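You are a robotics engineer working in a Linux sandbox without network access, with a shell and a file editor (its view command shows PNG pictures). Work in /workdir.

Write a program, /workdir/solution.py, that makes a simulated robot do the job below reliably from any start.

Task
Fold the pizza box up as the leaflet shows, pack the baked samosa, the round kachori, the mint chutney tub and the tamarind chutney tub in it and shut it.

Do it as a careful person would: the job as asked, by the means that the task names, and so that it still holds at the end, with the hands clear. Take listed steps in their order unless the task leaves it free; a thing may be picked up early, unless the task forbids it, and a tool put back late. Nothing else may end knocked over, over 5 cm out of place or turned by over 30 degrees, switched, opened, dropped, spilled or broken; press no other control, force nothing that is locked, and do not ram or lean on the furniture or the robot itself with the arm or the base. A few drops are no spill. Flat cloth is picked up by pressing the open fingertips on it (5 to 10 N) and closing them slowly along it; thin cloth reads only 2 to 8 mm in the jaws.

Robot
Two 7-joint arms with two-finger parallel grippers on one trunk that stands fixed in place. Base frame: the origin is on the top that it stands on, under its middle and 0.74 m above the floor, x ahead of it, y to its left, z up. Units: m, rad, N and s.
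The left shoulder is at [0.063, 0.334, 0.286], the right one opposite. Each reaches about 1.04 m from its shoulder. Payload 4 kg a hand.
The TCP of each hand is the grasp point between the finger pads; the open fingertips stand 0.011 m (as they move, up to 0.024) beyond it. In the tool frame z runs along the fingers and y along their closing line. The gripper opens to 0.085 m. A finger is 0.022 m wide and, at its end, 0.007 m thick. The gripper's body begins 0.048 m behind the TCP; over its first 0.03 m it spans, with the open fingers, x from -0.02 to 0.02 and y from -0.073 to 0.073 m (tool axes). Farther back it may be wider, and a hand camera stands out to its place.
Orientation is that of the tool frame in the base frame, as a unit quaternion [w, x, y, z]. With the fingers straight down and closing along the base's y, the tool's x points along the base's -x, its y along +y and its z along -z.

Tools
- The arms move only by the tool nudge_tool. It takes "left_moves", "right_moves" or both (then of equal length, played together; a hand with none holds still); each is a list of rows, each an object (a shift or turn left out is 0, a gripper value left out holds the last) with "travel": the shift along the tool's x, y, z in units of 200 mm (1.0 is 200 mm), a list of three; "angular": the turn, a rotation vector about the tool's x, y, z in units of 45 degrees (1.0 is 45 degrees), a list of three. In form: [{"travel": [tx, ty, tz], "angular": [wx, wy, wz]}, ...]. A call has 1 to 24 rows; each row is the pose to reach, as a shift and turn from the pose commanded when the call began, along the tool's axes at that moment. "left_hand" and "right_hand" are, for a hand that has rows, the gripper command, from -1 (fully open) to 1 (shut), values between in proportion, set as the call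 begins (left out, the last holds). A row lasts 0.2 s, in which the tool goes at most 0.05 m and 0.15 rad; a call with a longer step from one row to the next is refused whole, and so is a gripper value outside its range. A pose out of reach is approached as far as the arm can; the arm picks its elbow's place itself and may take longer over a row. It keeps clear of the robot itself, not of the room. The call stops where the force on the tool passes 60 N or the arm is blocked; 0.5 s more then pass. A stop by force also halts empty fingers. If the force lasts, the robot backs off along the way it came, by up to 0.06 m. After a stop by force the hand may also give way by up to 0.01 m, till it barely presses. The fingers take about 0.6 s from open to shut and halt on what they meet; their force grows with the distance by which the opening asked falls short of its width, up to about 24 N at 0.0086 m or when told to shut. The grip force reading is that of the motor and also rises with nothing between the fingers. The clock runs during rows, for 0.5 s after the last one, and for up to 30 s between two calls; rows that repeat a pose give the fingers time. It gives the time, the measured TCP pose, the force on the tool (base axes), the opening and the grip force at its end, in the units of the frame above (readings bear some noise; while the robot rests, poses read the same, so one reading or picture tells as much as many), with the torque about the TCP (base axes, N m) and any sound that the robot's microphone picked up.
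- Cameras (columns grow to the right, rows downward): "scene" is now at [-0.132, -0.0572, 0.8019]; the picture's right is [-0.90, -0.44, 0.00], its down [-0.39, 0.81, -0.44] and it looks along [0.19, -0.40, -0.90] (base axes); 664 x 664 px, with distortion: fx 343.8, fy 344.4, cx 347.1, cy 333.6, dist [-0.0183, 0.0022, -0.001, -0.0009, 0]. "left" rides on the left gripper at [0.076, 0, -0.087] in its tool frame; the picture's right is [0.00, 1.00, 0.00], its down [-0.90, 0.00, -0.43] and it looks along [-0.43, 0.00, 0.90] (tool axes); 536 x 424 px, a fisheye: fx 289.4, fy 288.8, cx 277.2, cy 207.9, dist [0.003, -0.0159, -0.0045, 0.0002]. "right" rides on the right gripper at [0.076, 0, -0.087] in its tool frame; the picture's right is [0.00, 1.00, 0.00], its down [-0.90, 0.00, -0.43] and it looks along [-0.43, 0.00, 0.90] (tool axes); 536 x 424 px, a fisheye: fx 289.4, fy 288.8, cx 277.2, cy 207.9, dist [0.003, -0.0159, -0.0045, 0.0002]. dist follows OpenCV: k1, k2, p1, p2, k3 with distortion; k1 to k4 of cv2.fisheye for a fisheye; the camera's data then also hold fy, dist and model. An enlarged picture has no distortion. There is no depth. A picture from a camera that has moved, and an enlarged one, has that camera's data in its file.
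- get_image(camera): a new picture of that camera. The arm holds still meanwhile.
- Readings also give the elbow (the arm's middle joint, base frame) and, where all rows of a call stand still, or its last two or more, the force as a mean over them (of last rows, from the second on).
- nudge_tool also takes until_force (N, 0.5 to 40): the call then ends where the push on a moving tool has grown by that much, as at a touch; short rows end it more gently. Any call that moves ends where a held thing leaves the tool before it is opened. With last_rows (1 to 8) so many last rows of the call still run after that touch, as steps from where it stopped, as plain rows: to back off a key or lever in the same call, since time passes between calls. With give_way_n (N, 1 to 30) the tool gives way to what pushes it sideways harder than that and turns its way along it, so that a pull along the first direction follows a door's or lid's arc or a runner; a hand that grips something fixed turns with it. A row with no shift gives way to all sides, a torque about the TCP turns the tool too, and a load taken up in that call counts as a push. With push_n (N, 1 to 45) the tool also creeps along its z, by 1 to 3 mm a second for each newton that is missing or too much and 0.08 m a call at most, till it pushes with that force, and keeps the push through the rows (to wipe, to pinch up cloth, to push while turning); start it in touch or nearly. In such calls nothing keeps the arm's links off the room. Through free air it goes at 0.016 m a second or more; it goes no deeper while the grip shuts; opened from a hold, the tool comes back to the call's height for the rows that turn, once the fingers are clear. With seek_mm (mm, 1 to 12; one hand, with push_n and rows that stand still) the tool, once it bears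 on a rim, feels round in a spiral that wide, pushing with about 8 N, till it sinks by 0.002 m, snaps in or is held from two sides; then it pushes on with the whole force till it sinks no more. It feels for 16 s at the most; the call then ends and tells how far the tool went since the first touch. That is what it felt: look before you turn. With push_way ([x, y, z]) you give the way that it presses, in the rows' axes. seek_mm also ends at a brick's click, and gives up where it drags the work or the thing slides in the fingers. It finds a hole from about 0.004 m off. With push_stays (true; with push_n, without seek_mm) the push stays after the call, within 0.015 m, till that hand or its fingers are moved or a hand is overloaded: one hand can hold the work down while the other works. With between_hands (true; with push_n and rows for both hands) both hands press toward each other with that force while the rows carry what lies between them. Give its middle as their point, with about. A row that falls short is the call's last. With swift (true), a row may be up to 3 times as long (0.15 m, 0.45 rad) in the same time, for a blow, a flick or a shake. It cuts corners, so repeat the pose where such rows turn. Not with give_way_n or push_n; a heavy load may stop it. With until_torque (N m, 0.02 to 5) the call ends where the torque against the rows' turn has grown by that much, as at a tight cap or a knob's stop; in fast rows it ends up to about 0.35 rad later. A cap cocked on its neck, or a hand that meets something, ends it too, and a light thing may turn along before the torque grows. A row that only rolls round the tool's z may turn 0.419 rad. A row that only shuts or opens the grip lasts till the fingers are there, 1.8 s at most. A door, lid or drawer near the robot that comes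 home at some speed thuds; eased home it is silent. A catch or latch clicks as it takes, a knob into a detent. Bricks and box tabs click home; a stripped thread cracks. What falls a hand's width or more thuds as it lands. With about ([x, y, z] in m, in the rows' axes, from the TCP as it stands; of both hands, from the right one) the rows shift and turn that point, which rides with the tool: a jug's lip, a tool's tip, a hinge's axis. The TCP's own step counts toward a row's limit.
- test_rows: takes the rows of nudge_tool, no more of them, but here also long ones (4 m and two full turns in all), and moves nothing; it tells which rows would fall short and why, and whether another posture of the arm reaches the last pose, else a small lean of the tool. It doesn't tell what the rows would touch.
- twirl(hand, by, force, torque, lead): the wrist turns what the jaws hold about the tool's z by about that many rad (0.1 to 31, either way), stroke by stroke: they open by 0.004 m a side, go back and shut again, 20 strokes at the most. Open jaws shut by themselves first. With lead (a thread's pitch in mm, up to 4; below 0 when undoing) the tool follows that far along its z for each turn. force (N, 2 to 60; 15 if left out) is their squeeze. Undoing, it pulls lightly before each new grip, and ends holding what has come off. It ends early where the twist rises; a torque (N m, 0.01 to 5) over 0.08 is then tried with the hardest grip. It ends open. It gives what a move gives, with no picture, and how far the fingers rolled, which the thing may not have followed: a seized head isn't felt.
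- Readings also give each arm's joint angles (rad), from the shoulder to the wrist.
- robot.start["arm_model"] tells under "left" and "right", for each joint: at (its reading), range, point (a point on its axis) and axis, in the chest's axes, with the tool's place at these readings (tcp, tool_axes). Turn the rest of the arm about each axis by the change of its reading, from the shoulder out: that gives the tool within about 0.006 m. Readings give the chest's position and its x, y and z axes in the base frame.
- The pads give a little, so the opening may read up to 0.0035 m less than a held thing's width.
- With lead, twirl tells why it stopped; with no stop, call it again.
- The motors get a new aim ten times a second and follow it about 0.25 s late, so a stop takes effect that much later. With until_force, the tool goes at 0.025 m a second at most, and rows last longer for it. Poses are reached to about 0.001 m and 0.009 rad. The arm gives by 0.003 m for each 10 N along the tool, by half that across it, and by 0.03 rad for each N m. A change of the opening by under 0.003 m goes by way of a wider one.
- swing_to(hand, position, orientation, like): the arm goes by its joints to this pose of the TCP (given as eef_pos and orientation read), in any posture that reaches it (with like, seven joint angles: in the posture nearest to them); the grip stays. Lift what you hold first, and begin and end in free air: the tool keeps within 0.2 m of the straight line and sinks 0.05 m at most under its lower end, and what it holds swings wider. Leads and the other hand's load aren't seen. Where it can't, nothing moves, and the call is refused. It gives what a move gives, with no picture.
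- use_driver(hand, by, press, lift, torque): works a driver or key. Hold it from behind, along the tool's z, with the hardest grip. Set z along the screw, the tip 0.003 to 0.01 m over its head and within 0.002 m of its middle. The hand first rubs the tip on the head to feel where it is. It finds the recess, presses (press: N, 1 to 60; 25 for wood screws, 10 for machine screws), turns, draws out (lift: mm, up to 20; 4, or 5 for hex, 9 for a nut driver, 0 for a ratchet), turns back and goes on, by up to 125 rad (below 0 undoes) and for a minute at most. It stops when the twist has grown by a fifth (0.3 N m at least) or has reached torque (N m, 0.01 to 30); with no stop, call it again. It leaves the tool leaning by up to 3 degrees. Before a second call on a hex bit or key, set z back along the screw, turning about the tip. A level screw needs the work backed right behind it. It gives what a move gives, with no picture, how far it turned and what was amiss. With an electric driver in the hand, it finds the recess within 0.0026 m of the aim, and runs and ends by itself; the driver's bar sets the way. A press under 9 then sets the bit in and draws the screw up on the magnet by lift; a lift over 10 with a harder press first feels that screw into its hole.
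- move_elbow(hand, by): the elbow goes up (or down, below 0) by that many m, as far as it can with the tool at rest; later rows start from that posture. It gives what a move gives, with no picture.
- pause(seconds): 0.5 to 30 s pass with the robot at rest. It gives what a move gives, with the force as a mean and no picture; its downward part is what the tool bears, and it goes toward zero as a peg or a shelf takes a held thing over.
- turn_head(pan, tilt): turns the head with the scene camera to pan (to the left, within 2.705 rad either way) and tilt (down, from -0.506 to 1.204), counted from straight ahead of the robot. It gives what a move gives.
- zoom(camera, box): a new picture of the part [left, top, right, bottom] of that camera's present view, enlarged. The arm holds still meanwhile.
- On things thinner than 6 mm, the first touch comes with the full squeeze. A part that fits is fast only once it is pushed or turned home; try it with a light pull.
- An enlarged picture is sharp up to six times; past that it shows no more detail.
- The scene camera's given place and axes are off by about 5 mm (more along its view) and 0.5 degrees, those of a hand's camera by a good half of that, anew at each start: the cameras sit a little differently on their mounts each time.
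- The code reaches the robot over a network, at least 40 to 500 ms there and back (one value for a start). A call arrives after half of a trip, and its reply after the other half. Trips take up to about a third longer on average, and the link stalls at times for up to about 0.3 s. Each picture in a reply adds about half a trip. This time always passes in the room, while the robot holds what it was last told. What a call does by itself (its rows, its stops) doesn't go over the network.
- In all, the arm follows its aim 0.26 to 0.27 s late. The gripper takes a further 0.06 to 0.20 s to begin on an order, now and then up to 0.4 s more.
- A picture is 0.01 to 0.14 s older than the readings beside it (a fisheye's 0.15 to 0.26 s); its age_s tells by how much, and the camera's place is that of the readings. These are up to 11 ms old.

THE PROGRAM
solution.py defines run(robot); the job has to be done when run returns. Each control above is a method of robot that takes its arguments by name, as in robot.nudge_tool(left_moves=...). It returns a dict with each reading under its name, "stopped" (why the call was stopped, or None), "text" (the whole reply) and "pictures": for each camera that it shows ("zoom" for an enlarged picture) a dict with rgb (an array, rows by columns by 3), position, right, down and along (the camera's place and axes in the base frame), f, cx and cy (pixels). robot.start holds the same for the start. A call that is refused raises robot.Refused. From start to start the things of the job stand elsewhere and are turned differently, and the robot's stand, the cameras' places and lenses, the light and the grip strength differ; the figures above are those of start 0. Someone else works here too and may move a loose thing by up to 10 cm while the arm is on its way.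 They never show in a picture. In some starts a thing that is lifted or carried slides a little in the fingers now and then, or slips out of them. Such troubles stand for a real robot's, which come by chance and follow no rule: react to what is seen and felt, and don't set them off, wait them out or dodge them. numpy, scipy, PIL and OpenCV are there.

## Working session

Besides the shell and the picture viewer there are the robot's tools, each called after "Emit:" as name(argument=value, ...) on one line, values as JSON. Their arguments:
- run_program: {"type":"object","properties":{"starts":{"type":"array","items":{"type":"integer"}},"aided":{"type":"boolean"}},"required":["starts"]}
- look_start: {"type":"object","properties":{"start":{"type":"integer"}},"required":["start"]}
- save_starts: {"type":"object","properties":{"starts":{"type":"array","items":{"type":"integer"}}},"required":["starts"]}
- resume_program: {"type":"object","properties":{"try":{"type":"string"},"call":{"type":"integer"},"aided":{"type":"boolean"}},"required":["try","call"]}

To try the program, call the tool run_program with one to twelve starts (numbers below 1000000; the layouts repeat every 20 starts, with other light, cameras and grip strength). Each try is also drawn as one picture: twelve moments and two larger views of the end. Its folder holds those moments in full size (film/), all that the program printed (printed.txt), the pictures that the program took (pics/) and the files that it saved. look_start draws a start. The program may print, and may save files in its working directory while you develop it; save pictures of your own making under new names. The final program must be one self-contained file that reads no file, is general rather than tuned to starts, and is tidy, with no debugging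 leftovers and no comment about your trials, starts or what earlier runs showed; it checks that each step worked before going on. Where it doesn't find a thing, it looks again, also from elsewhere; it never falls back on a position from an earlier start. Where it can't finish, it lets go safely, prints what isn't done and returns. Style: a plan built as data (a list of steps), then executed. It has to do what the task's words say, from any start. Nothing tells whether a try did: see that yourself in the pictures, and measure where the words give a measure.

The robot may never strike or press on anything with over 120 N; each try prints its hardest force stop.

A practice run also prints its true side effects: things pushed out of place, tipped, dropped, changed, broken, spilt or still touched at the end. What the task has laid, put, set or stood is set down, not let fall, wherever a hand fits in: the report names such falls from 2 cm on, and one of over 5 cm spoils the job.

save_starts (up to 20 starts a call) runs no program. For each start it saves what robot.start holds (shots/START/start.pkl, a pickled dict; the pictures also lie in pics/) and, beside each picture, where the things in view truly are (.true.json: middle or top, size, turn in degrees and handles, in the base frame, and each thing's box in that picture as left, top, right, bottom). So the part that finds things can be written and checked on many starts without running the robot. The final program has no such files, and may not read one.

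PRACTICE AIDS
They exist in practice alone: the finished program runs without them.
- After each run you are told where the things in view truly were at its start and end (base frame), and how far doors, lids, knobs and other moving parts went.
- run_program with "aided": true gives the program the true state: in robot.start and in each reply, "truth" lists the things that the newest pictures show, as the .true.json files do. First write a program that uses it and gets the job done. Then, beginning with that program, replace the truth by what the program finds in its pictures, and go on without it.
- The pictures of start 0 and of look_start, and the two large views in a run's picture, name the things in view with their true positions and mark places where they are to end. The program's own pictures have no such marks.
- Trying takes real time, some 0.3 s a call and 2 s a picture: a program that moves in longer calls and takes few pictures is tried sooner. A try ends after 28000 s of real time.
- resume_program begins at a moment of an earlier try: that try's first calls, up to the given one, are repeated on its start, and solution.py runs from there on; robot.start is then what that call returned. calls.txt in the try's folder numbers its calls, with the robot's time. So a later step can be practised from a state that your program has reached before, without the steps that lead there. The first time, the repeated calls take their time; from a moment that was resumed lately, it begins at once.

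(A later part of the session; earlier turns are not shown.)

```bash
cd /workdir; cat dev/src/00_head.py dev/src/10_arm.py dev/src/20_box.py
```

```text
"""Fold a flat pizza box as its leaflet shows, pack four snacks in it and shut it.

Lengths are in metres, forces in newtons, and angles in degrees unless a name says otherwise.
"""
import functools
import itertools
from collections import Counter, namedtuple

import cv2
import numpy as np
from numpy.linalg import inv, norm
from scipy import ndimage
from scipy.spatial.distance import cdist
from scipy.spatial.transform import Rotation

HANDS = ("left", "right")
OTHER, SIDE = {"left": "right", "right": "left"}, {"left": 1, "right": -1}


class Failed(Exception):
    """A step could not be done."""


# ---------------------------------------------------------------- poses

def frame(rotation=np.eye(3), origin=(0, 0, 0)):
    pose = np.eye(4)
    pose[:3, :3], pose[:3, 3] = rotation, origin
    return pose


def shift(x=0.0, y=0.0, z=0.0):
    return frame(origin=(x, y, z))


def sin(angle):
    return np.sin(np.radians(angle))


def cos(angle):
    return np.cos(np.radians(angle))


def rx(a):
    return frame([[1, 0, 0], [0, cos(a), -sin(a)], [0, sin(a), cos(a)]])


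def ry(a):
    return frame([[cos(a), 0, sin(a)], [0, 1, 0], [-sin(a), 0, cos(a)]])


def rz(a):
    return frame([[cos(a), -sin(a), 0], [sin(a), cos(a), 0], [0, 0, 1]])


def turn_of(vector):
    return Rotation.from_rotvec(vector).as_matrix()


def vector_of(rotation):
    return Rotation.from_matrix(rotation).as_rotvec()


def place(pose, points):
    return np.asarray(points, float) @ pose[:3, :3].T + pose[:3, 3]


def heading(pose):
    return np.degrees(np.arctan2(pose[1, 0], pose[0, 0]))


def wrap(angle):
    return (angle + 180) % 360 - 180


def unit(vectors):
    return vectors / np.maximum(norm(vectors, axis=-1, keepdims=True), 1e-9)


DOWN = frame(np.diag([-1.0, 1.0, -1.0]))


def lean_and_yaw(pose):
    """Split a tool's orientation into its lean off the vertical (a rotation vector) and its yaw."""
    along = pose[:3, 2]
    lean = unit(np.cross([0, 0, -1.0], along)) * np.arccos(np.clip(-along[2], -1, 1))
    return lean, heading(turn_of(-lean) @ pose[:3, :3] @ DOWN[:3, :3])


def line(start, goal, stride=0.046, turns=0):
    """Poses from start (left out) to goal, a row apart; turns adds whole turns of yaw."""
    (lean0, yaw0), (lean1, yaw1) = lean_and_yaw(start), lean_and_yaw(goal)
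    spin = wrap(yaw1 - yaw0) + 360 * turns
    travel = goal[:3, 3] - start[:3, 3]
    count = int(np.ceil(max(norm(travel) / stride, (norm(lean1 - lean0) + abs(np.radians(spin))) / 0.14, 0.5)))
    return [frame(turn_of(lean0 + s * (lean1 - lean0)), start[:3, 3] + s * travel) @ rz(yaw0 + s * spin) @ DOWN
            for s in np.arange(1, count + 1) / count]


def through(start, poses, stride=0.046):
    rows = [start]
    for pose in poses:
        rows += line(rows[-1], pose, stride)
    return rows[1:]


def raised(pose, by):
    return shift(z=by) @ pose


# ---------------------------------------------------------------- the arms

OPEN = 0.085                     # widest opening of the jaws
PAD_HALF, PAD_THICK = 0.011, 0.0075
STIFFNESS = 1900.0               # N/m with which a fingertip resists being pushed off its aim
MOST_STRAIN = 0.031              # an arm that is pushed much farther off its aim counts as blocked
TRUNK = np.array([(0, 0, 0.03, 0.055), (0.02, 0, 0.1, 0.05)] + [(-0.03 - 0.07 * z, 0, z, 0.055) for z in np.arange(0.08, 0.9, 0.05)])


def tip_length(width):
    """How far the fingertips stand beyond the TCP at this opening."""
    return np.sqrt(0.059 ** 2 - (width / 2 - 0.005) ** 2) - 0.0348


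def hand_balls(width):
    """The hand as balls (x, y, z, radius) in the tool frame. The first four are the pads."""
    tip, half = tip_length(width), width / 2
    pairs = [(0, half + 0.004, tip - 0.011, 0.010), (0, half + 0.007, tip - 0.028, 0.012),
             (0, half + 0.008, tip - 0.050, 0.017), (0, half + 0.026, tip - 0.052, 0.015),
             (0, 0.045 + half / 2.6, tip - 0.076, 0.016), (0, 0.020, -0.068, 0.023),
             (0, 0.050, -0.085, 0.018), (0.045, 0.025, -0.165, 0.030)]
    singles = [(0, 0, -0.100, 0.040), (0.076, 0, -0.095, 0.021), (0.050, 0, -0.115, 0.020),
               (0, 0, -0.135, 0.041), (0, 0, -0.175, 0.043), (0, 0, -0.22, 0.045), (0, 0, -0.265, 0.050)]
    return np.array([(x, s * y, z, r) for x, y, z, r in pairs for s in (1, -1)] + singles)


def hand_at(poses, width):
    """The middles of the hand's balls at these poses (..., 4, 4), as (..., b, 3)."""
    return hand_balls(width)[:, :3] @ poses[..., :3, :3].swapaxes(-1, -2) + poses[..., None, :3, 3]


def tips(poses):
    return poses[..., :3, 3] + tip_length(0) * poses[..., :3, 2]


def gaps(balls, others):
    """Least gap between every set of balls (n, a, 4) and every other one (m, b, 4), as (n, m)."""
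    a, b = balls.reshape(-1, 4).astype(np.float32), others.reshape(-1, 4).astype(np.float32)
    square = (a[:, :3] ** 2).sum(1)[:, None] + (b[:, :3] ** 2).sum(1) - 2 * a[:, :3] @ b[:, :3].T
    gap = np.sqrt(np.maximum(square, 0)) - a[:, 3:] - b[:, 3]
    return gap.reshape(len(balls), -1, len(b)).min(1).reshape(len(balls), len(others), -1).min(2)


class Arm:
    """Kinematics and bulk of one arm. All methods work on whole arrays of postures or poses."""

    def __init__(self, model, chest):
        self.at, self.limits = np.array(model["at"]), np.array(model["range"])
        self.points = place(chest, model["point"])
        self.axes = unit(np.array(model["axis"]) @ chest[:3, :3].T)
        self.tool = chest @ frame(np.array(model["tool_axes"]).T, model["tcp"])
        self.shoulder = np.r_[self.points[0, :2], self.points[1, 2]]
        self.upper, self.fore = norm(self.points[3] - self.points[1]), norm(self.points[5] - self.points[3])
        self.hand = norm(self.tool[:3, 3] - self.points[5])
        self.wrist_axis = unit(np.cross(self.points[5] - self.points[3], self.tool[:3, 2])) @ self.tool[:3, :3]
        self.stub = np.array([np.r_[self.shoulder - (0, 0, drop), radius]
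                              for drop, radius in [(0, 0.062)] + [(drop, 0.052) for drop in np.arange(0.05, 0.3, 0.04)]])

    def forward(self, joints):
        """Tool poses, joint points and joint axes for postures (n, 7)."""
        pose = np.tile(np.eye(4), (len(joints), 1, 1))
        points, axes = np.empty((2, len(joints), 7, 3))
        for i, (point, axis) in enumerate(zip(self.points, self.axes)):
            points[:, i], axes[:, i] = pose[:, :3, :3] @ point + pose[:, :3, 3], pose[:, :3, :3] @ axis
            cross, angle = np.cross(np.eye(3), axis), (joints[:, i] - self.at[i])[:, None, None]
            step = np.tile(np.eye(4), (len(joints), 1, 1))
            step[:, :3, :3] += np.sin(angle) * cross + (1 - np.cos(angle)) * cross @ cross
            step[:, :3, 3] = point - step[:, :3, :3] @ point
            pose = pose @ step
        return pose @ self.tool, points, axes

    def give(self, joints):
        """How far the fingertips yield to a force on them in this posture, as a matrix in m/N."""
        pose, points, axes = self.forward(joints[None])
        levers = np.cross(axes[0], tips(pose) - points[0])
        return 0.001 * levers.T @ levers + 0.0003 * np.eye(3)

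    @staticmethod
    def is_wound(joints):
        """Whether the upper arm has rolled so far that lifting the elbow would take it to its limit."""
        return np.abs(joints[..., 2]) > np.pi / 2

    @staticmethod
    def unwound(joints):
        """The posture that puts the arm in the same place with the upper arm not wound and the wrist not bent back."""
        joints = joints.copy()
        for first, twisted in ((0, abs(joints[2]) > 1.75), (4, joints[5] < 0)):
            twin = (joints[first:first + 3] * (1, -1, 1) + (0, np.pi, 0)) % (2 * np.pi) - np.pi
            if twisted and np.abs(twin).max() < 2.7:
                joints[first:first + 3] = twin
        return joints

    def follow(self, joints, paths, lifting=()):
        """Predict the least joint motion along paths (n, k, 4, 4): postures, elbows and the misses.

        In the rows listed under lifting, the elbow also goes up.
        """
        joints = np.tile(joints, (len(paths), 1))
        postures, elbows, misses = [], [], []
        for row, goal in enumerate(paths.swapaxes(0, 1)):
            for attempt in range(4):
                pose, points, axes = self.forward(joints)
                error = np.c_[goal[:, :3, 3] - pose[:, :3, 3],
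                              np.cross(pose[:, :3, :3], goal[:, :3, :3], axis=1).sum(2) / 2]
                if attempt < 3:
                    columns = np.concatenate([np.cross(axes, pose[:, None, :3, 3] - points), axes], 2)
                    inverse = columns @ inv(columns.swapaxes(1, 2) @ columns + 1e-4 * np.eye(6))
                    change = inverse @ error[..., None]
                    if row in lifting and attempt == 0:
                        rise = np.cross(axes, points[:, 3:4] - points)[..., 2:] * (np.arange(7) < 3)[:, None]
                        rise *= ~self.is_wound(joints)[:, None, None]
                        rise = rise - inverse @ (columns.swapaxes(1, 2) @ rise)
                        change += rise * np.minimum(10, 0.25 / (np.abs(rise).max(1, keepdims=True) + 1e-9))
                    joints = np.clip(joints + np.clip(change[..., 0], -0.25, 0.25), *self.limits.T)
            postures.append(joints)
            elbows.append(points[:, 3])
            misses.append(norm(error * (1, 1, 1, 0.2, 0.2, 0.2), axis=1))
        return np.stack(postures, 1), np.stack(elbows, 1), np.stack(misses, 1)

    def elbow_up(self, poses):
        """The highest elbow for each tool pose of paths (..., k, 4, 4), and how much reach is to spare there."""
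        reach = poses[..., :3, 3] - self.hand * poses[..., :3, 2] - self.shoulder
        length, along = norm(reach, axis=-1, keepdims=True), unit(reach)
        foot = np.clip((length ** 2 + self.upper ** 2 - self.fore ** 2) / (2 * length), -self.upper, self.upper)
        elbow = foot * along + np.sqrt(self.upper ** 2 - foot ** 2) * unit((0, 0, 1) - along * along[..., 2:])
        nearest = np.sqrt(self.upper ** 2 + self.fore ** 2 + 2 * self.upper * self.fore * np.cos(self.limits[3, 1]))
        bend = np.arccos(np.clip((unit(reach - elbow) * poses[..., :3, 2]).sum(-1), -1, 1))
        wrist_axis = (np.cross(reach - elbow, poses[..., :3, 2])[..., None] * poses[..., :3, :3]).sum(-2)
        roll = np.arctan2(np.cross(wrist_axis, self.wrist_axis)[..., 2], wrist_axis @ self.wrist_axis)
        roll = np.unwrap((self.at[6] + roll * (self.axes[6] @ self.tool[:3, 2]) + np.pi) % (2 * np.pi) - np.pi)
        spare = np.minimum.reduce([length[..., 0] - nearest, self.upper + self.fore - 0.01 - length[..., 0],
                                   0.1 * (self.limits[5, 1] - bend), 0.1 * (bend - 0.2), norm(reach[..., :2], axis=-1) - 0.15,
                                   0.06 * (self.limits[6, 1] - 0.13 - np.abs(roll))])
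        return self.shoulder + elbow, spare

    def balls(self, poses, elbows, width):
        """The hand, forearm and upper arm as balls (..., b, 4)."""
        wrists = poses[..., :3, 3] - self.hand * poses[..., :3, 2]
        centres = [hand_at(poses, width)]
        for start, end, count in ((wrists, elbows, 6), (elbows, self.shoulder, 7)):
            centres.append(start[..., None, :] + (np.arange(count) / count)[:, None] * (end - start)[..., None, :])
        centres = np.concatenate(centres, -2)
        radii = np.r_[hand_balls(width)[:, 3], 0.055, 0.048, 0.045, 0.045, 0.048, 0.055, 0.062, 0.055, [0.05] * 5]
        return np.concatenate([centres, np.broadcast_to(radii[:, None], centres.shape[:-1] + (1,))], -1)


def rows_from(start, poses):
    return [dict(travel=(step[:3, 3] / 0.2).tolist(), angular=(vector_of(step[:3, :3]) / (np.pi / 4)).tolist())
            for step in inv(start) @ np.array(poses)]


class Rig:
    """The robot behind poses in the base frame. It keeps track of where each hand was told to be."""

    def __init__(self, robot):
        self.robot, self.reading = robot, robot.start
        chest = frame(np.array(robot.start["chest axes"]).T, robot.start["chest position"])
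        self.arms = {hand: Arm(robot.start["arm_model"][hand], chest) for hand in HANDS}
        self.aim = {hand: self.pose(hand) for hand in HANDS}
        self.heard, self.laden = "", None

    def pose(self, hand):
        w, x, y, z = self.reading[hand + "_orientation"]
        return frame(Rotation.from_quat([x, y, z, w]).as_matrix(), self.reading[hand + "_eef_pos"])

    def force(self, hand):
        return np.array(self.reading[hand + "_ft_force"])

    def opening(self, hand):
        return self.reading[hand + "_grip_width"]

    def squeezing(self, hand):
        return self.opening(hand) > 0.001 and self.reading[hand + "_finger_force"] > 8

    def joints(self, hand):
        return np.array(self.reading[hand + "_joint angles"])

    def elbow(self, hand):
        return self.arms[hand].forward(self.joints(hand)[None])[1][0, 3]

    def balls(self, hand):
        return self.arms[hand].balls(self.pose(hand), self.elbow(hand), self.opening(hand))

    def call(self, tool, **arguments):
        """Use one of the robot's tools; returns why it stopped early, or None."""
        try:
            self.reading = getattr(self.robot, tool)(**arguments)
        except self.robot.Refused as refusal:
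            return f"refused ({refusal})"
        self.heard += "".join(text for text in self.reading["text"].splitlines() if "click" in text)
        return self.reading["stopped"]

    def move(self, hand, poses, width=None, stride=0.046, **options):
        """Go through the poses; returns why the hand stopped early, or None."""
        rows = through(self.aim[hand], poses, stride)
        if width is not None:
            options[hand + "_hand"] = float(np.clip(1 - 2 * width / OPEN, -1, 1))
        for part in np.array_split(np.array(rows), (len(rows) + 23) // 24):
            options[hand + "_moves"] = rows_from(self.aim[hand], part)
            stopped = self.call("nudge_tool", **options) or ("out of reach" if "out of reach" in self.reading["text"] else None)
            options.pop(hand + "_hand", None)
            if not stopped:
                self.aim[hand] = part[-1]
            elif stopped.startswith("refused"):
                return stopped
            elif "row's line" in stopped:
                fine = np.array(through(self.aim[hand], part, 0.0002))
                self.aim[hand] = fine[np.argmin(norm(fine[:, :3, 3] - self.pose(hand)[:3, 3], axis=1))]
                return stopped
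            else:
                slack = HANDS if "its limit" in stopped or "blocked" in stopped else [hand]
                self.aim.update({either: self.pose(either) for either in slack})
                return stopped
        return None

    def go(self, hand, poses, width=None, stride=0.046):
        """A move that has to arrive. Card that springs out of the jaws on the way is no reason to stop."""
        stopped = self.move(hand, poses, width, stride)
        if stopped and "left the tool" in stopped and self.laden != hand:
            stopped = self.move(hand, poses[-1:], width, stride)
        if stopped:
            raise Failed(f"the {hand} hand did not arrive: {stopped}")

    def touch(self, hand, goal, force):
        """Feel towards the goal; tells whether something was met."""
        stopped = self.move(hand, [goal], stride=0.005, until_force=force)
        if stopped and "as was asked" not in stopped:
            raise Failed(f"the {hand} hand did not arrive: {stopped}")
        return bool(stopped)

    def swing(self, hand, posture):
        """Change to another posture at the same pose."""
        stopped = self.call("swing_to", hand=hand, position=self.reading[hand + "_eef_pos"],
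                            orientation=self.reading[hand + "_orientation"], like=posture.tolist())
        if not (stopped or "").startswith("refused"):
            self.aim[hand] = self.pose(hand)

    def picture(self, camera):
        return self.robot.get_image(camera=camera)["pictures"][camera]


# ---------------------------------------------------------------- the box
# The box's frame lies on the counter under the floor's middle, with y towards the lid. A panel's
# frame lies in the middle of its crease, with x out to its free edge and z out of its inner face.

CARD = 0.003
Panel = namedtuple("Panel", "parent crease outline")


def mirrored(*corners):
    return np.array(list(corners) + [(x, -y) for x, y in reversed(corners)])


def make_panels():
    ear = np.array([(0, -0.023), (0.058, -0.023), (0.058, 0.012), (0.042, 0.023), (0, 0.023)])
    wing = np.array([(0, -0.084), (0.0424, -0.068), (0.0424, 0.037), (0.036, 0.053), (0.026, 0.067), (0, 0.085)])
    panels = {
        "floor": Panel(None, shift(z=CARD / 2), mirrored((-0.0915, 0.0965), (0.0915, 0.0965))),
        "front wall": Panel("floor", shift(y=-0.0965) @ rz(-90), mirrored((0, 0.0915), (0.051, 0.0915))),
        "wall top": Panel("front wall", shift(0.051), mirrored((0, 0.088), (0.0067, 0.088))),
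        "inner wall": Panel("wall top", shift(0.0067), mirrored((0, 0.088), (0.0485, 0.0855))),
        "back wall": Panel("floor", shift(y=0.0965) @ rz(90), mirrored((0, 0.0915), (0.0512, 0.0915))),
        "lid": Panel("back wall", shift(0.0512), mirrored((0, 0.087), (0.1826, 0.087))),
        "flap": Panel("lid", shift(0.1826), mirrored((0, 0.0826), (0.043, 0.0706))),
    }
    for name, s in (("right", 1), ("left", -1)):
        side = name + " side"
        panels[side] = Panel("floor", shift(s * 0.0915) @ rz(90 - s * 90), mirrored((0, 0.0935), (0.050, 0.0935)))
        for end, e in (("front", -s), ("back", s)):
            panels[f"{name} {end} ear"] = Panel(side, shift(0.025, e * 0.0935) @ rz(e * 90), ear * (1, -e))
        panels[name + " wing"] = Panel("lid", shift(0.0913, -s * 0.087) @ rz(-s * 90), wing * (1, -s))
    return panels


PANELS = make_panels()
FRONT_STRIP = ("front wall", "wall top", "inner wall")
LID_STRIP = ("back wall", "lid", "flap", "left wing", "right wing")


def length_of(name):
    return PANELS[name].outline[:, 0].max()


def spread_over(outline, spacing):
    (x0, y0), (x1, y1) = outline.min(0), outline.max(0)
    return np.array([(x, y, 0) for x in np.linspace(x0, x1, int((x1 - x0) / spacing) + 2)
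                     for y in np.linspace(y0, y1, int((y1 - y0) / spacing) + 2)])


BULK = [spread_over(panel.outline, 0.04) for panel in PANELS.values()]


class Box:
    """Where the box lies and how far each panel is folded."""

    def __init__(self, pose, angles=()):
        self.pose, self.angles = pose, {**dict.fromkeys(PANELS, 0.0), **dict(angles)}

    def folded(self, angles):
        return Box(self.pose, {**self.angles, **angles})

    def moved(self, motion):
        return Box(motion @ self.pose, self.angles)

    def panels(self):
        poses = {None: self.pose}
        for name, panel in PANELS.items():
            poses[name] = poses[panel.parent] @ panel.crease @ ry(-self.angles[name])
        return {name: poses[name] for name in PANELS}

    def crease(self, name):
        """The panel's frame as it would be if it were not folded."""
        return self.panels()[name] @ ry(self.angles[name])

    def points(self):
        return np.concatenate([place(pose, bulk) for pose, bulk in zip(self.panels().values(), BULK)])

    def shape(self):
        """The box's points in its own frame."""
        return place(inv(self.pose), self.points())

    def distance(self, points, skip=()):
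        nearest = np.full(points.shape[:-1], np.inf)
        for name, pose in self.panels().items():
            if name not in skip:
                local, outline = place(inv(pose), points), PANELS[name].outline
                beyond = local[..., :2] - np.clip(local[..., :2], outline.min(0), outline.max(0))
                nearest = np.minimum(nearest, np.sqrt((beyond ** 2).sum(-1) + local[..., 2] ** 2) - CARD / 2)
        return nearest
```

```bash
cd /workdir; cat dev/src/60_folds.py
```

```text
# ---------------------------------------------------------------- two hands on the box

HOLD_FORCE = 33.0                # with which the holding hand presses the box on the counter
GENTLY = 0.004                   # length of a row that lands a finger on something hard


class Grip:
    """One hand at work on the box. Its poses and forces are in the box's frame."""

    def __init__(self, rig, choice, origin):
        self.rig, self.hand, self.style, self.origin = rig, choice.hand, choice.style, origin
        self.way_in, self.way_out = list(inv(origin) @ choice.poses), []

    def go(self, poses, stride=0.046):
        self.rig.go(self.hand, self.origin @ np.array(poses), stride=stride)

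    def aim(self):
        return inv(self.origin) @ self.rig.aim[self.hand]

    def pose(self):
        return inv(self.origin) @ self.rig.pose(self.hand)

    def force(self):
        return self.rig.force(self.hand) @ self.origin[:3, :3]

    def land(self):
        """Set the shut fingers down at the end of the way in."""
        *above, spot = self.way_in
        self.way_out = self.way_in[::-1]
        self.go(above[1:] + line(above[-1], raised(spot, -0.012), 1.5 * GENTLY), stride=0.025)
        if self.force()[2] < 3:
            raise Failed("the box was not felt under the holding hand")

    def leave(self):
        if self.way_out:
            self.rig.move(self.hand, self.origin @ np.array(self.way_out), stride=0.04)

    def strain(self):
        return (self.pose() - self.aim())[:3, 3]

    def press(self, force, sideways=(0, 0), seconds=0):
        """Press down with this force, or as hard as the arm can, while leaning against a sideways push.

        A crease sets the more, the longer it is pressed.
        """
        turn = self.origin[:3, :3]
        give = turn.T @ self.rig.arms[self.hand].give(self.rig.joints(self.hand)) @ turn
        for _ in range(4):
            wanted = self.strain() + give @ ((*sideways, force) - self.force())
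            step = self.strain() - wanted * min(1, MOST_STRAIN / norm(wanted))
            if norm(step) < 0.0025:
                break
            self.way_out.insert(0, self.aim())
            self.go([shift(*step * min(1, 0.016 / norm(step))) @ self.aim()], stride=0.008)
        if seconds:
            self.rig.call("pause", seconds=seconds)

    def catch_edge(self, finger, reach, push):
        """Slide a fingertip along the counter till it pushes on a panel's edge with about this force.

        finger(u, z) is the tool u out and z up from the panel's crease. Returns the edge's u, how far
        the aim lies beyond it, and the z that keeps the fingertip on the counter.
        """
        down, lean = -0.003, (push - 3) / STIFFNESS + 0.003
        outward = (finger(1, 0) - finger(0, 0))[:3, 3]
        self.go([finger(reach + 0.009, z) for z in (0.012, 0.005, 0.002, 0, down)], stride=0.03)
        down += np.clip((self.force()[2] - 4) / STIFFNESS, -0.0015, 0.001)
        for _ in range(4):
            self.go([finger(reach - lean, down)], stride=GENTLY)
            force = self.force() @ outward
            if force > 0.9 * push:
                edge = reach + (self.pose() - finger(reach, 0))[:3, 3] @ outward
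                return edge, edge - reach + lean, down
            lean += min((1.1 * push - force) / STIFFNESS * 1.4, 0.006)
        raise Failed("the panel's edge was not felt")

    def lift_edge(self, finger, reach, push, scrub):
        """Lift a panel that lies flat to 65 degrees.

        Friction on the edge lifts it at first, by the angle scrub. The panel then springs back to a
        little above the counter, and the fingertip takes it again, now from below its edge.
        """
        edge, lean, down = self.catch_edge(finger, reach, push)

        def arc(inward, sink, angles):
            return [finger((edge - inward) * cos(a), max((edge - inward) * sin(a) - sink, down)) for a in angles]

        clear = finger(edge + 0.005, 0.3 * reach * sin(scrub))
        self.go(arc(lean, 0.002, scrub * np.array([0, 0.2, 0.45, 0.7, 1, 1, 0.65]))
                + [clear] + line(clear, finger(edge + 0.005, down), 0.8 * GENTLY))
        self.go([finger(edge, down)] + arc(0.8 * lean, 0.0045, (0, 8, 14, 21)) + arc(0.5 * lean, 0.0045, (30, 41, 53, 65)))
        if self.force() @ (finger(1, 0) - finger(0, 0))[:3, 3] < 0.08 / reach:
            raise Failed("its edge slipped off the finger")


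# ---------------------------------------------------------------- the folds
# A style lists the values that a pose may be varied by, each with its cost in metres of clearance.

LEANS = {0: 0, 12: 0.004, -12: 0.004, 24: 0.012, -24: 0.012}
STOOPS = {0: 0, 9: 0.007, 18: 0.022}
FLIPS = {1: 0, -1: 0}
TURNS = dict.fromkeys(range(0, 360, 30), 0)
TILTS = {15: 0, 27: 0.001, 37: 0.003, 46: 0.005, 55: 0.009}


def poker(spot, lean, stoop, flip):
    """The shut tool with its narrow side facing along -x of the spot and its lowest corner on the spot."""
    return (spot @ rx(lean) @ ry(-stoop) @ shift(PAD_HALF, PAD_THICK * np.sign(lean), tip_length(0))
            @ rz(90 + 90 * flip) @ DOWN)


def presser(turn, tilt):
    """The shut tool, tilted towards a heading, with its lowest edge at the origin."""
    return rz(turn) @ ry(tilt) @ DOWN @ shift(PAD_HALF * np.sign(tilt), 0, -tip_length(0))


class Fold:
    """A fold that one hand makes while the other holds the box down, planned in the box's frame.

    A kind of fold says by which styles and path the working hand goes, which panels it touches, where the
    other may press, what states the box passes through, and which outcomes a look has to tell apart,
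    the wanted one first.
    """

    footing = 0.03               # how far inside the counter's edge the holding hand must press
    push = 6                     # with which the holding hand leans against the working one; 0 if a light hold will do
    ranges = 0.98, 0.94          # how far from their shoulders the working and the holding hand are strong enough
    together = slice(None)       # the working hand's poses that the holding hand has to be clear of
    remedy = ()                  # the kind of fold that is made again when this one fails

    def __init__(self, name, angles):
        self.name, self.box = name, Box(np.eye(4), angles)
        self.held, self.crease, self.reach = self.box, self.box.crease(name), length_of(name)
        self.describe()
        self.passes = [self.held] + [self.held.folded(state) for state in self.states]
        self.bulk = np.concatenate([box.points() for box in self.passes])

    def work(self):
        return Ways(self.path, self.styles).avoiding([self.held], self.touched, slack=0.012, first_ball=4)

    def holds(self):
        def path(spot, turn, tilt):
            return [shift(*spot, CARD + z) @ presser(turn, tilt) for z in (0.075, 0.012, 0)]

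        return Ways(path, [self.spots, TURNS, TILTS]).avoiding(self.passes, ["floor"])

    def finger(self, style, u, z):
        """The tool with its fingertip u out and z up from the crease."""
        return poker(self.crease @ shift(u, style[0], z), *style[1:4])

    def take_hold(self, holder):
        holder.land()

    def tighten(self, holder):
        if self.push:
            holder.press(HOLD_FORCE, -self.push * self.crease[:2, 0])

    def is_made(self, angles):
        return angles[self.name] > self.least


class Flap(Fold):
    """A flat panel is lifted by its edge and pressed right over; it springs back by about half."""

    def on_arc(self, style, angle):
        radius = self.reach - 0.0085
        return self.finger(style, radius * cos(angle) + 0.0015 * sin(angle), radius * sin(angle) - 0.0015 * cos(angle))

    def path(self, *style):
        return [self.finger(style, self.reach + 0.01, 0.08), self.finger(style, self.reach + 0.01, 0),
                self.on_arc(style, 90), self.on_arc(style, self.most), raised(self.on_arc(style, 90), 0.05)]

    def lift(self, worker):
        style = worker.style
        if self.box.angles[self.name] < 22:
            worker.lift_edge(functools.partial(self.finger, style), self.reach, 15, 32)
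        else:
            worker.go([self.finger(style, self.reach + 0.01, 0.008)] + [self.on_arc(style, a) for a in range(13, 66, 13)], 0.03)


class Side(Flap):
    most, least = 175, 80

    def describe(self):
        ears = [self.name.replace("side", end + " ear") for end in ("front", "back")]
        self.touched = [self.name] + ears
        self.styles = [{0: 0, 0.03: 0.006, -0.03: 0.006, 0.06: 0.015, -0.06: 0.015}, LEANS, STOOPS, FLIPS]
        self.spots = {(-self.crease[0, 0] * x, y): 0.3 * abs(y) for x in (0.01, 0.04) for y in (-0.03, 0, 0.03)}
        self.states = [{self.name: angle, **dict.fromkeys(ears, -35 * (angle > 90))} for angle in (50, 92, 160)]
        self.outcomes = [self.states[1]] + [{self.name: angle} for angle in (0, 15, 35, 60)]

    def make(self, worker, holder):
        style = worker.style
        self.lift(worker)
        worker.go([self.on_arc(style, a) for a in (78, 92, 106, 120, 134)]
                  + [self.finger(style, -0.042, 0.022), self.finger(style, -0.049, 0.010)])
        worker.press(28, seconds=7.5)
        worker.go([self.finger(style, -0.046, 0.006), self.finger(style, -0.044, 0.018)], stride=0.015)
        worker.go([self.on_arc(style, a) for a in range(145, 60, -13)] + [self.finger(style, 0.03, 0.1)])


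class Wing(Flap):
    """The holding hand presses the lid flat, which rocks the tray up behind it."""

    most, rest, least = 168, 100, 85

    def describe(self):
        box = self.box.folded({"lid": self.box.angles["lid"] / 2})
        self.held = box.moved(box.folded({"back wall": 0, "lid": 0}).panels()["lid"] @ inv(box.panels()["lid"]))
        self.crease, self.touched = self.held.crease(self.name), [self.name, "lid"]
        side = round(self.crease[0, 0])
        self.styles = [{-side * y: 0.2 * abs(y + 0.01) for y in (0.01, -0.01, -0.035)}, LEANS, STOOPS, FLIPS]
        self.states = [{self.name: angle} for angle in (self.rest, self.most)]
        self.outcomes = [{self.name: angle} for angle in (self.rest, 0, 0.25 * self.rest, 0.5 * self.rest)]

    def holds(self):
        wall, lid = self.box.angles["back wall"], self.box.angles["lid"]
        slopes = [(a, lid) for a in np.linspace(wall + 22, 0, 7)] + [(0, 4), (0, 0)]
        lids = [self.box.folded({"back wall": a, "lid": b}).panels()["lid"] for a, b in slopes]

        def path(spot, turn, tilt):
            return [shift(*place(pose, (*spot, CARD / 2))) @ presser(turn, tilt) for pose in lids]

        ways = Ways(path, [{(0.085, 0): 0, (0.085, 0.015): 0.001, (0.085, -0.015): 0.001}, TURNS, TILTS])
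        return ways.avoiding(self.passes, ["lid", "back wall"])

    def make(self, worker, holder):
        style = worker.style
        self.lift(worker)
        worker.go([self.on_arc(style, a) for a in [*range(78, self.most, 14), self.most]])
        if self.most > 160:
            worker.press(14, seconds=3)
        worker.go([self.on_arc(style, a) for a in np.arange(self.most - 14, 0.36 * self.most, -13)]
                  + [self.finger(style, 0.045, 0.05), self.finger(style, 0.045, 0.1)])


class LidFlap(Wing):
    """The flap gets only half a fold: its spring against the front wall is what keeps the lid shut."""

    most, rest, least = 110, 53, 35


class Ear(Fold):
    """An ear is swept round almost to its side wall, so that it springs back to about square.

    The fingertip keeps low and turns with the ear: a higher push would tip the wall and jam the ear.
    """

    most, seconds, rest, least = 162, 0, 84, 55
    push, ranges = 0, (np.inf, np.inf)

    def describe(self):
        self.side, self.end = (1 if "right" in self.name else -1), (-1 if "front" in self.name else 1)
        self.first = 20 if self.box.angles[self.name] > 70 else -68
        self.touched = [self.name, PANELS[self.name].parent]
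        self.styles = [{(0, 0): 0.004, (10, 0): 0, (20, 0): 0, (30, 0): 0.004, (20, 10): 0.008, (30, 10): 0.008}, FLIPS]
        self.spots = {(x, -self.end * y): 0 for x in (-0.04, 0, 0.04) for y in (0, 0.03)}
        self.states = [{self.name: angle} for angle in (self.rest, 30, 125)]
        self.outcomes = [{self.name: angle} for angle in (self.rest, -35, -15, 10)]

    def finger(self, style, angle, radius=0.038, z=0.007):
        (lean, inward), flip = style
        side, end = self.side, self.end
        along, normal = np.array([-side * sin(angle), end * cos(angle), 0]), np.array([side * cos(angle), end * sin(angle), 0])
        turn = rx(-end * lean) @ ry(-side * inward) @ rz(side * end * np.clip(angle, -25, 140) + 90 + 90 * flip) @ DOWN
        depth, low = np.abs(np.array([normal, (0, 0, 1)]) @ turn[:3, :2]) @ (PAD_HALF, PAD_THICK)
        tip = (side * 0.0915, end * 0.0935, z + low) + radius * along + (depth + CARD / 2) * normal
        return shift(*tip) @ turn @ shift(z=-tip_length(0))

    def path(self, *style):
        return ([self.finger(style, self.first, 0.05, z) for z in (0.08, 0.007)]
                + [self.finger(style, a) for a in np.linspace(max(self.first, -25), self.most, 6)] + [self.finger(style, 60, z=0.08)])

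    def make(self, worker, holder):
        finger = functools.partial(self.finger, worker.style)
        worker.go([finger(self.first, 0.05), finger(self.first + 18, 0.044)]
                  + [finger(a) for a in [*range(self.first + 34, self.most, 14), self.most]], stride=0.03)
        if self.seconds:
            worker.rig.call("pause", seconds=self.seconds)
        worker.go([finger(a) for a in range(146, 60, -14)] + [finger(60, z=0.08)], stride=0.03)


class FirmEar(Ear):
    """A back ear is set past square, so that it cannot hold the back wall down.

    That takes a push which the side walls stand only after the front wall has locked them.
    """

    most, seconds, rest = 172, 6, 98


class Front(Fold):
    """The front wall is stood up and the inner wall rolled down over the ears till its tabs click in."""

    span = 0.1067                # from the front crease to the inner wall's edge
    least, ranges = 75, (0.9, 0.85)

    def describe(self):
        self.touched = FRONT_STRIP
        self.styles = [{0: 0}, LEANS, {0: 0}, FLIPS]
        self.spots = {(x, y): 0.04 * abs(x) for x in (-0.04, 0, 0.04) for y in (0.025, 0.05)}
        self.states = [dict(zip(FRONT_STRIP, angles)) for angles in ((45, 0, 0), (90, 10, 10), (90, 70, 50))]
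        self.outcomes = [dict(zip(FRONT_STRIP, angles)) for angles in ((90, 90, 90), (0, 0, 0), (20, 8, 8), (35, 20, 20), (48, 46, 45))]
        self.outcomes[0].update({side + part: 90 for side in HANDS for part in (" side", " front ear")})

    def stroke(self, style, *points):
        return [self.finger(style, u / 1000, z / 1000) for u, z in points]

    def path(self, *style):
        return self.stroke(style, (117, 100), (117, 0), (60, 70), (-21, 90), (-59, 32), (-28, 14), (-40, 100))

    def make(self, worker, holder):
        stroke = functools.partial(self.stroke, worker.style)
        if self.box.angles["wall top"] > 30:
            worker.go(stroke((50, 62), (25, 62), (13, 65), (0, 68), (-20, 66), (-35, 58), (-44, 48), (-50, 36)), stride=0.02)
        else:
            if self.box.angles["front wall"] < 12:
                worker.lift_edge(functools.partial(self.finger, worker.style), self.span, 12, 24)
            else:
                worker.go(stroke((117, 6), (95, 12), (85, 40), (65, 65), (40, 84)), stride=0.03)
            worker.go(stroke(*ROLL_PATH), stride=0.012)
        worker.go(stroke((-56, 18), (-47, 9), (-42, 5)), stride=0.012)
        self.drive_home(worker, holder, stroke)

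    def drive_home(self, worker, holder, stroke):
        """The tabs scrape over the floor, and the box gives way a little: the holding hand tells how far."""
        origin, anchor = worker.origin, tips(holder.pose())

        def follow():
            worker.origin = origin @ shift(*(tips(holder.pose()) - anchor)[:2])

        holder.press(HOLD_FORCE + 4, (0, -12))
        for u, z in ((-35, 5), (-26, 13), (-20, 17), (-14, 20), (-9, 22), (-4, 24), (1, 26), (6, 28), (11, 30)):
            follow()
            worker.go(stroke((u, z)), stride=0.005)
            follow()
            home = place(inv(self.crease), tips(worker.pose()))[0] + PAD_HALF > -0.0105
            if home or norm(worker.force()) > 42 or norm(worker.strain()) > MOST_STRAIN - 0.002:
                break
        worker.go(stroke((-30, z - 5), (-40, 30), (-40, 75)), stride=0.02)
        holder.press(25)
        follow()
        worker.go(stroke((-15, 75), (-15, 59), (-15, 55), (-15, 52), (-15, 49)), stride=0.02)
        if worker.force()[2] > 4:
            worker.press(20, seconds=0.5)
        worker.go(stroke((-16, 60), (-16, 120)))


ROLL_PATH = ((12, 90), (-20, 92), (-38, 82), (-44, 64), (-50, 46), (-68, 36))


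class Lid(Fold):
    """The back wall and the lid are stood up; they spring back more than half way.

    Friction on its edge lifts the lid off the counter, so that a slanting finger gets under it.
    """

    hinge, span = length_of("back wall"), length_of("lid") + length_of("flap")
    least, remedy, ranges = 10, FirmEar, (np.inf, 0.94)

    def describe(self):
        self.touched = ["flap", "lid"]
        self.styles = [{0: 0, 0.04: 0.004, -0.04: 0.004}, LEANS, FLIPS, {35: 0, 25: 0.008}]
        self.spots = {(x, y): 0.04 * abs(x) for x in (-0.04, 0, 0.04) for y in (-0.04, -0.01)}
        self.states = [{"back wall": angle, "lid": 26} for angle in (0, 40, 80)]
        self.outcomes = [{"back wall": wall, "lid": lid, "flap": flap} for wall, lid, flap in ((26, 15, 11), (0, 0, 0), (0, 10, 8), (0, 28, 11), (0, 50, 11))]

    def finger(self, style, u, z):
        return poker(self.crease @ shift(self.hinge + u, style[0], z), style[1], 0, style[2])

    def under(self, style, wall, lid=None, radius=0.208, below=0.015):
        lid = min(14 + wall, 24) if lid is None else lid
        u, z = self.hinge * cos(wall) + radius * cos(wall + lid), self.hinge * sin(wall) + radius * sin(wall + lid)
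        return poker(self.crease @ shift(u, style[0], z - below * cos(wall + lid)), style[1], -style[3], style[2])

    def path(self, *style):
        under = functools.partial(self.under, style)
        return [self.finger(style, self.span + 0.01, 0.08), self.finger(style, self.span + 0.01, 0), under(0, 0, self.span + 0.02, -0.03),
                under(30), under(60), under(92), under(20, radius=self.span + 0.03, below=-0.02)]

    def make(self, worker, holder):
        finger, under, span = functools.partial(self.finger, worker.style), functools.partial(self.under, worker.style), self.span
        if self.box.angles["lid"] < 9:
            edge, lean, down = worker.catch_edge(finger, span, 9)

            def arc(inward, angles):
                return [finger((edge - inward) * cos(a), max((edge - inward) * sin(a) - 0.003, down)) for a in angles]

            worker.go(arc(lean, (1.5, 5, 10, 17, 25, 34, 27)) + arc(0, [18]) + arc(-0.007, [11]), stride=0.035)
        slant = 2 * PAD_HALF * sin(worker.style[3]) + 0.004
        worker.go([under(0, 0, span + 0.03, -0.028), under(0, 0, span + 0.02, -slant), under(0, 0, 0.21, -slant)]
                  + [under(a) for a in (0, 10, 20, 32, 44, 56, 68, 80, 88, 92, 92, 92)], stride=0.035)
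        worker.go([under(a) for a in range(80, 19, -12)]
                  + [under(18, radius=span + 0.03), under(20, radius=span + 0.03, below=-0.06)], stride=0.04)


class Shut(Fold):
    """One hand swings the lid over and presses it down. The other stops the box from sliding, then tucks the flap in."""

    footing, together, push, ranges = -np.inf, slice(-2, None), 0, (np.inf, np.inf)

    def describe(self):
        self.first = min(self.box.angles["back wall"] + 0.8 * self.box.angles["lid"], 56)
        self.touched = LID_STRIP
        self.styles = [LEANS, {0: 0, -10: 0.004}, FLIPS]
        self.states = [self.swung(angle) for angle in (60, 90, 120, 150, 180)]
        self.outcomes = [{"back wall": wall, "lid": lid, "flap": flap} for wall, lid, flap in
                         ((89, 93, 87), (20, 10, 53), (40, 25, 55), (50, 45, 58), (70, 60, 60), (88, 70, 70))]

    @staticmethod
    def swung(angle):
        wall = min(90, angle, 50 + (angle - 50) * 0.68)
        return {"back wall": wall, "lid": angle - wall}

    def behind(self, style, angle, radius=None, below=None):
        """The finger on the back of the lid at this angle, on its edge at first and then nearer its hinge."""
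        radius = radius or np.interp(angle, (88, 98, 128, 160), (length_of("lid"), 0.16, 0.125, 0.1))
        below = (0.018 * (angle < 90) if below is None else below) - 2 * PAD_HALF * max(0, sin(angle - 180 - style[1]))
        lid = self.box.folded(self.swung(angle)).panels()["lid"]
        return poker(shift(*place(lid, (radius, 0, -CARD / 2)) - (0, 0, below)) @ rz(90), *style)

    @staticmethod
    def before(style, y, z):
        return poker(shift(0, y, z - 2 * PAD_HALF * sin(style[1])) @ rz(-90), *style)

    def path(self, *style):
        return [self.behind(style, self.first, 0.205, below) for below in (-0.07, 0.025)] + [self.behind(style, a) for a in (60, 88, 130, 180)]

    def holds(self):
        def path(*style):
            return [self.before(style, y, z) for y, z in ((-0.125, 0.11), (-0.125, 0.025), (-0.14, 0.085), (-0.068, 0.059))]

        return Ways(path, [LEANS, {-10: 0, -20: 0.004}, FLIPS]).avoiding([self.box], slack=0.012, first_ball=4)

    def is_made(self, angles):
        return angles["back wall"] + angles["lid"] > 174

    def take_hold(self, holder):
        holder.way_out = [self.before(holder.style, -0.13, 0.12)]
        holder.go([self.before(holder.style, y, 0.025) for y in (-0.125, -0.1)], stride=0.025)

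    def make(self, worker, holder):
        behind, before = functools.partial(self.behind, worker.style), functools.partial(self.before, holder.style)

        def crease_at(angle):
            return 0.095 + length_of("lid") * cos(angle)

        worker.go([worker.way_in[1]] + [behind(a) for a in [*np.linspace(self.first, 58, 4), *range(68, 119, 10)]], stride=0.025)
        holder.go([before(-0.125, 0.03), before(-0.14, 0.085)], stride=0.025)
        worker.go([behind(a) for a in (128, 138, 148, 160)], stride=0.02)
        holder.go([before(-0.112, 0.077), before(-0.098, 0.065), before(crease_at(160) + 0.008, 0.059)], stride=0.012)
        for angle, over in ((166, 0.008), (171, 0.007), (176, 0.003)):
            holder.go([before(crease_at(angle) + over, 0.059)], stride=0.006)
            worker.go([behind(angle)], stride=0.006)
        holder.go([before(-0.115, 0.062), before(-0.125, 0.12)], stride=0.02)
        worker.go([behind(180)], stride=0.006)
        worker.press(14, seconds=2)
        worker.go([behind(180, below=-0.01), behind(180, below=-0.1)], stride=0.02)
```

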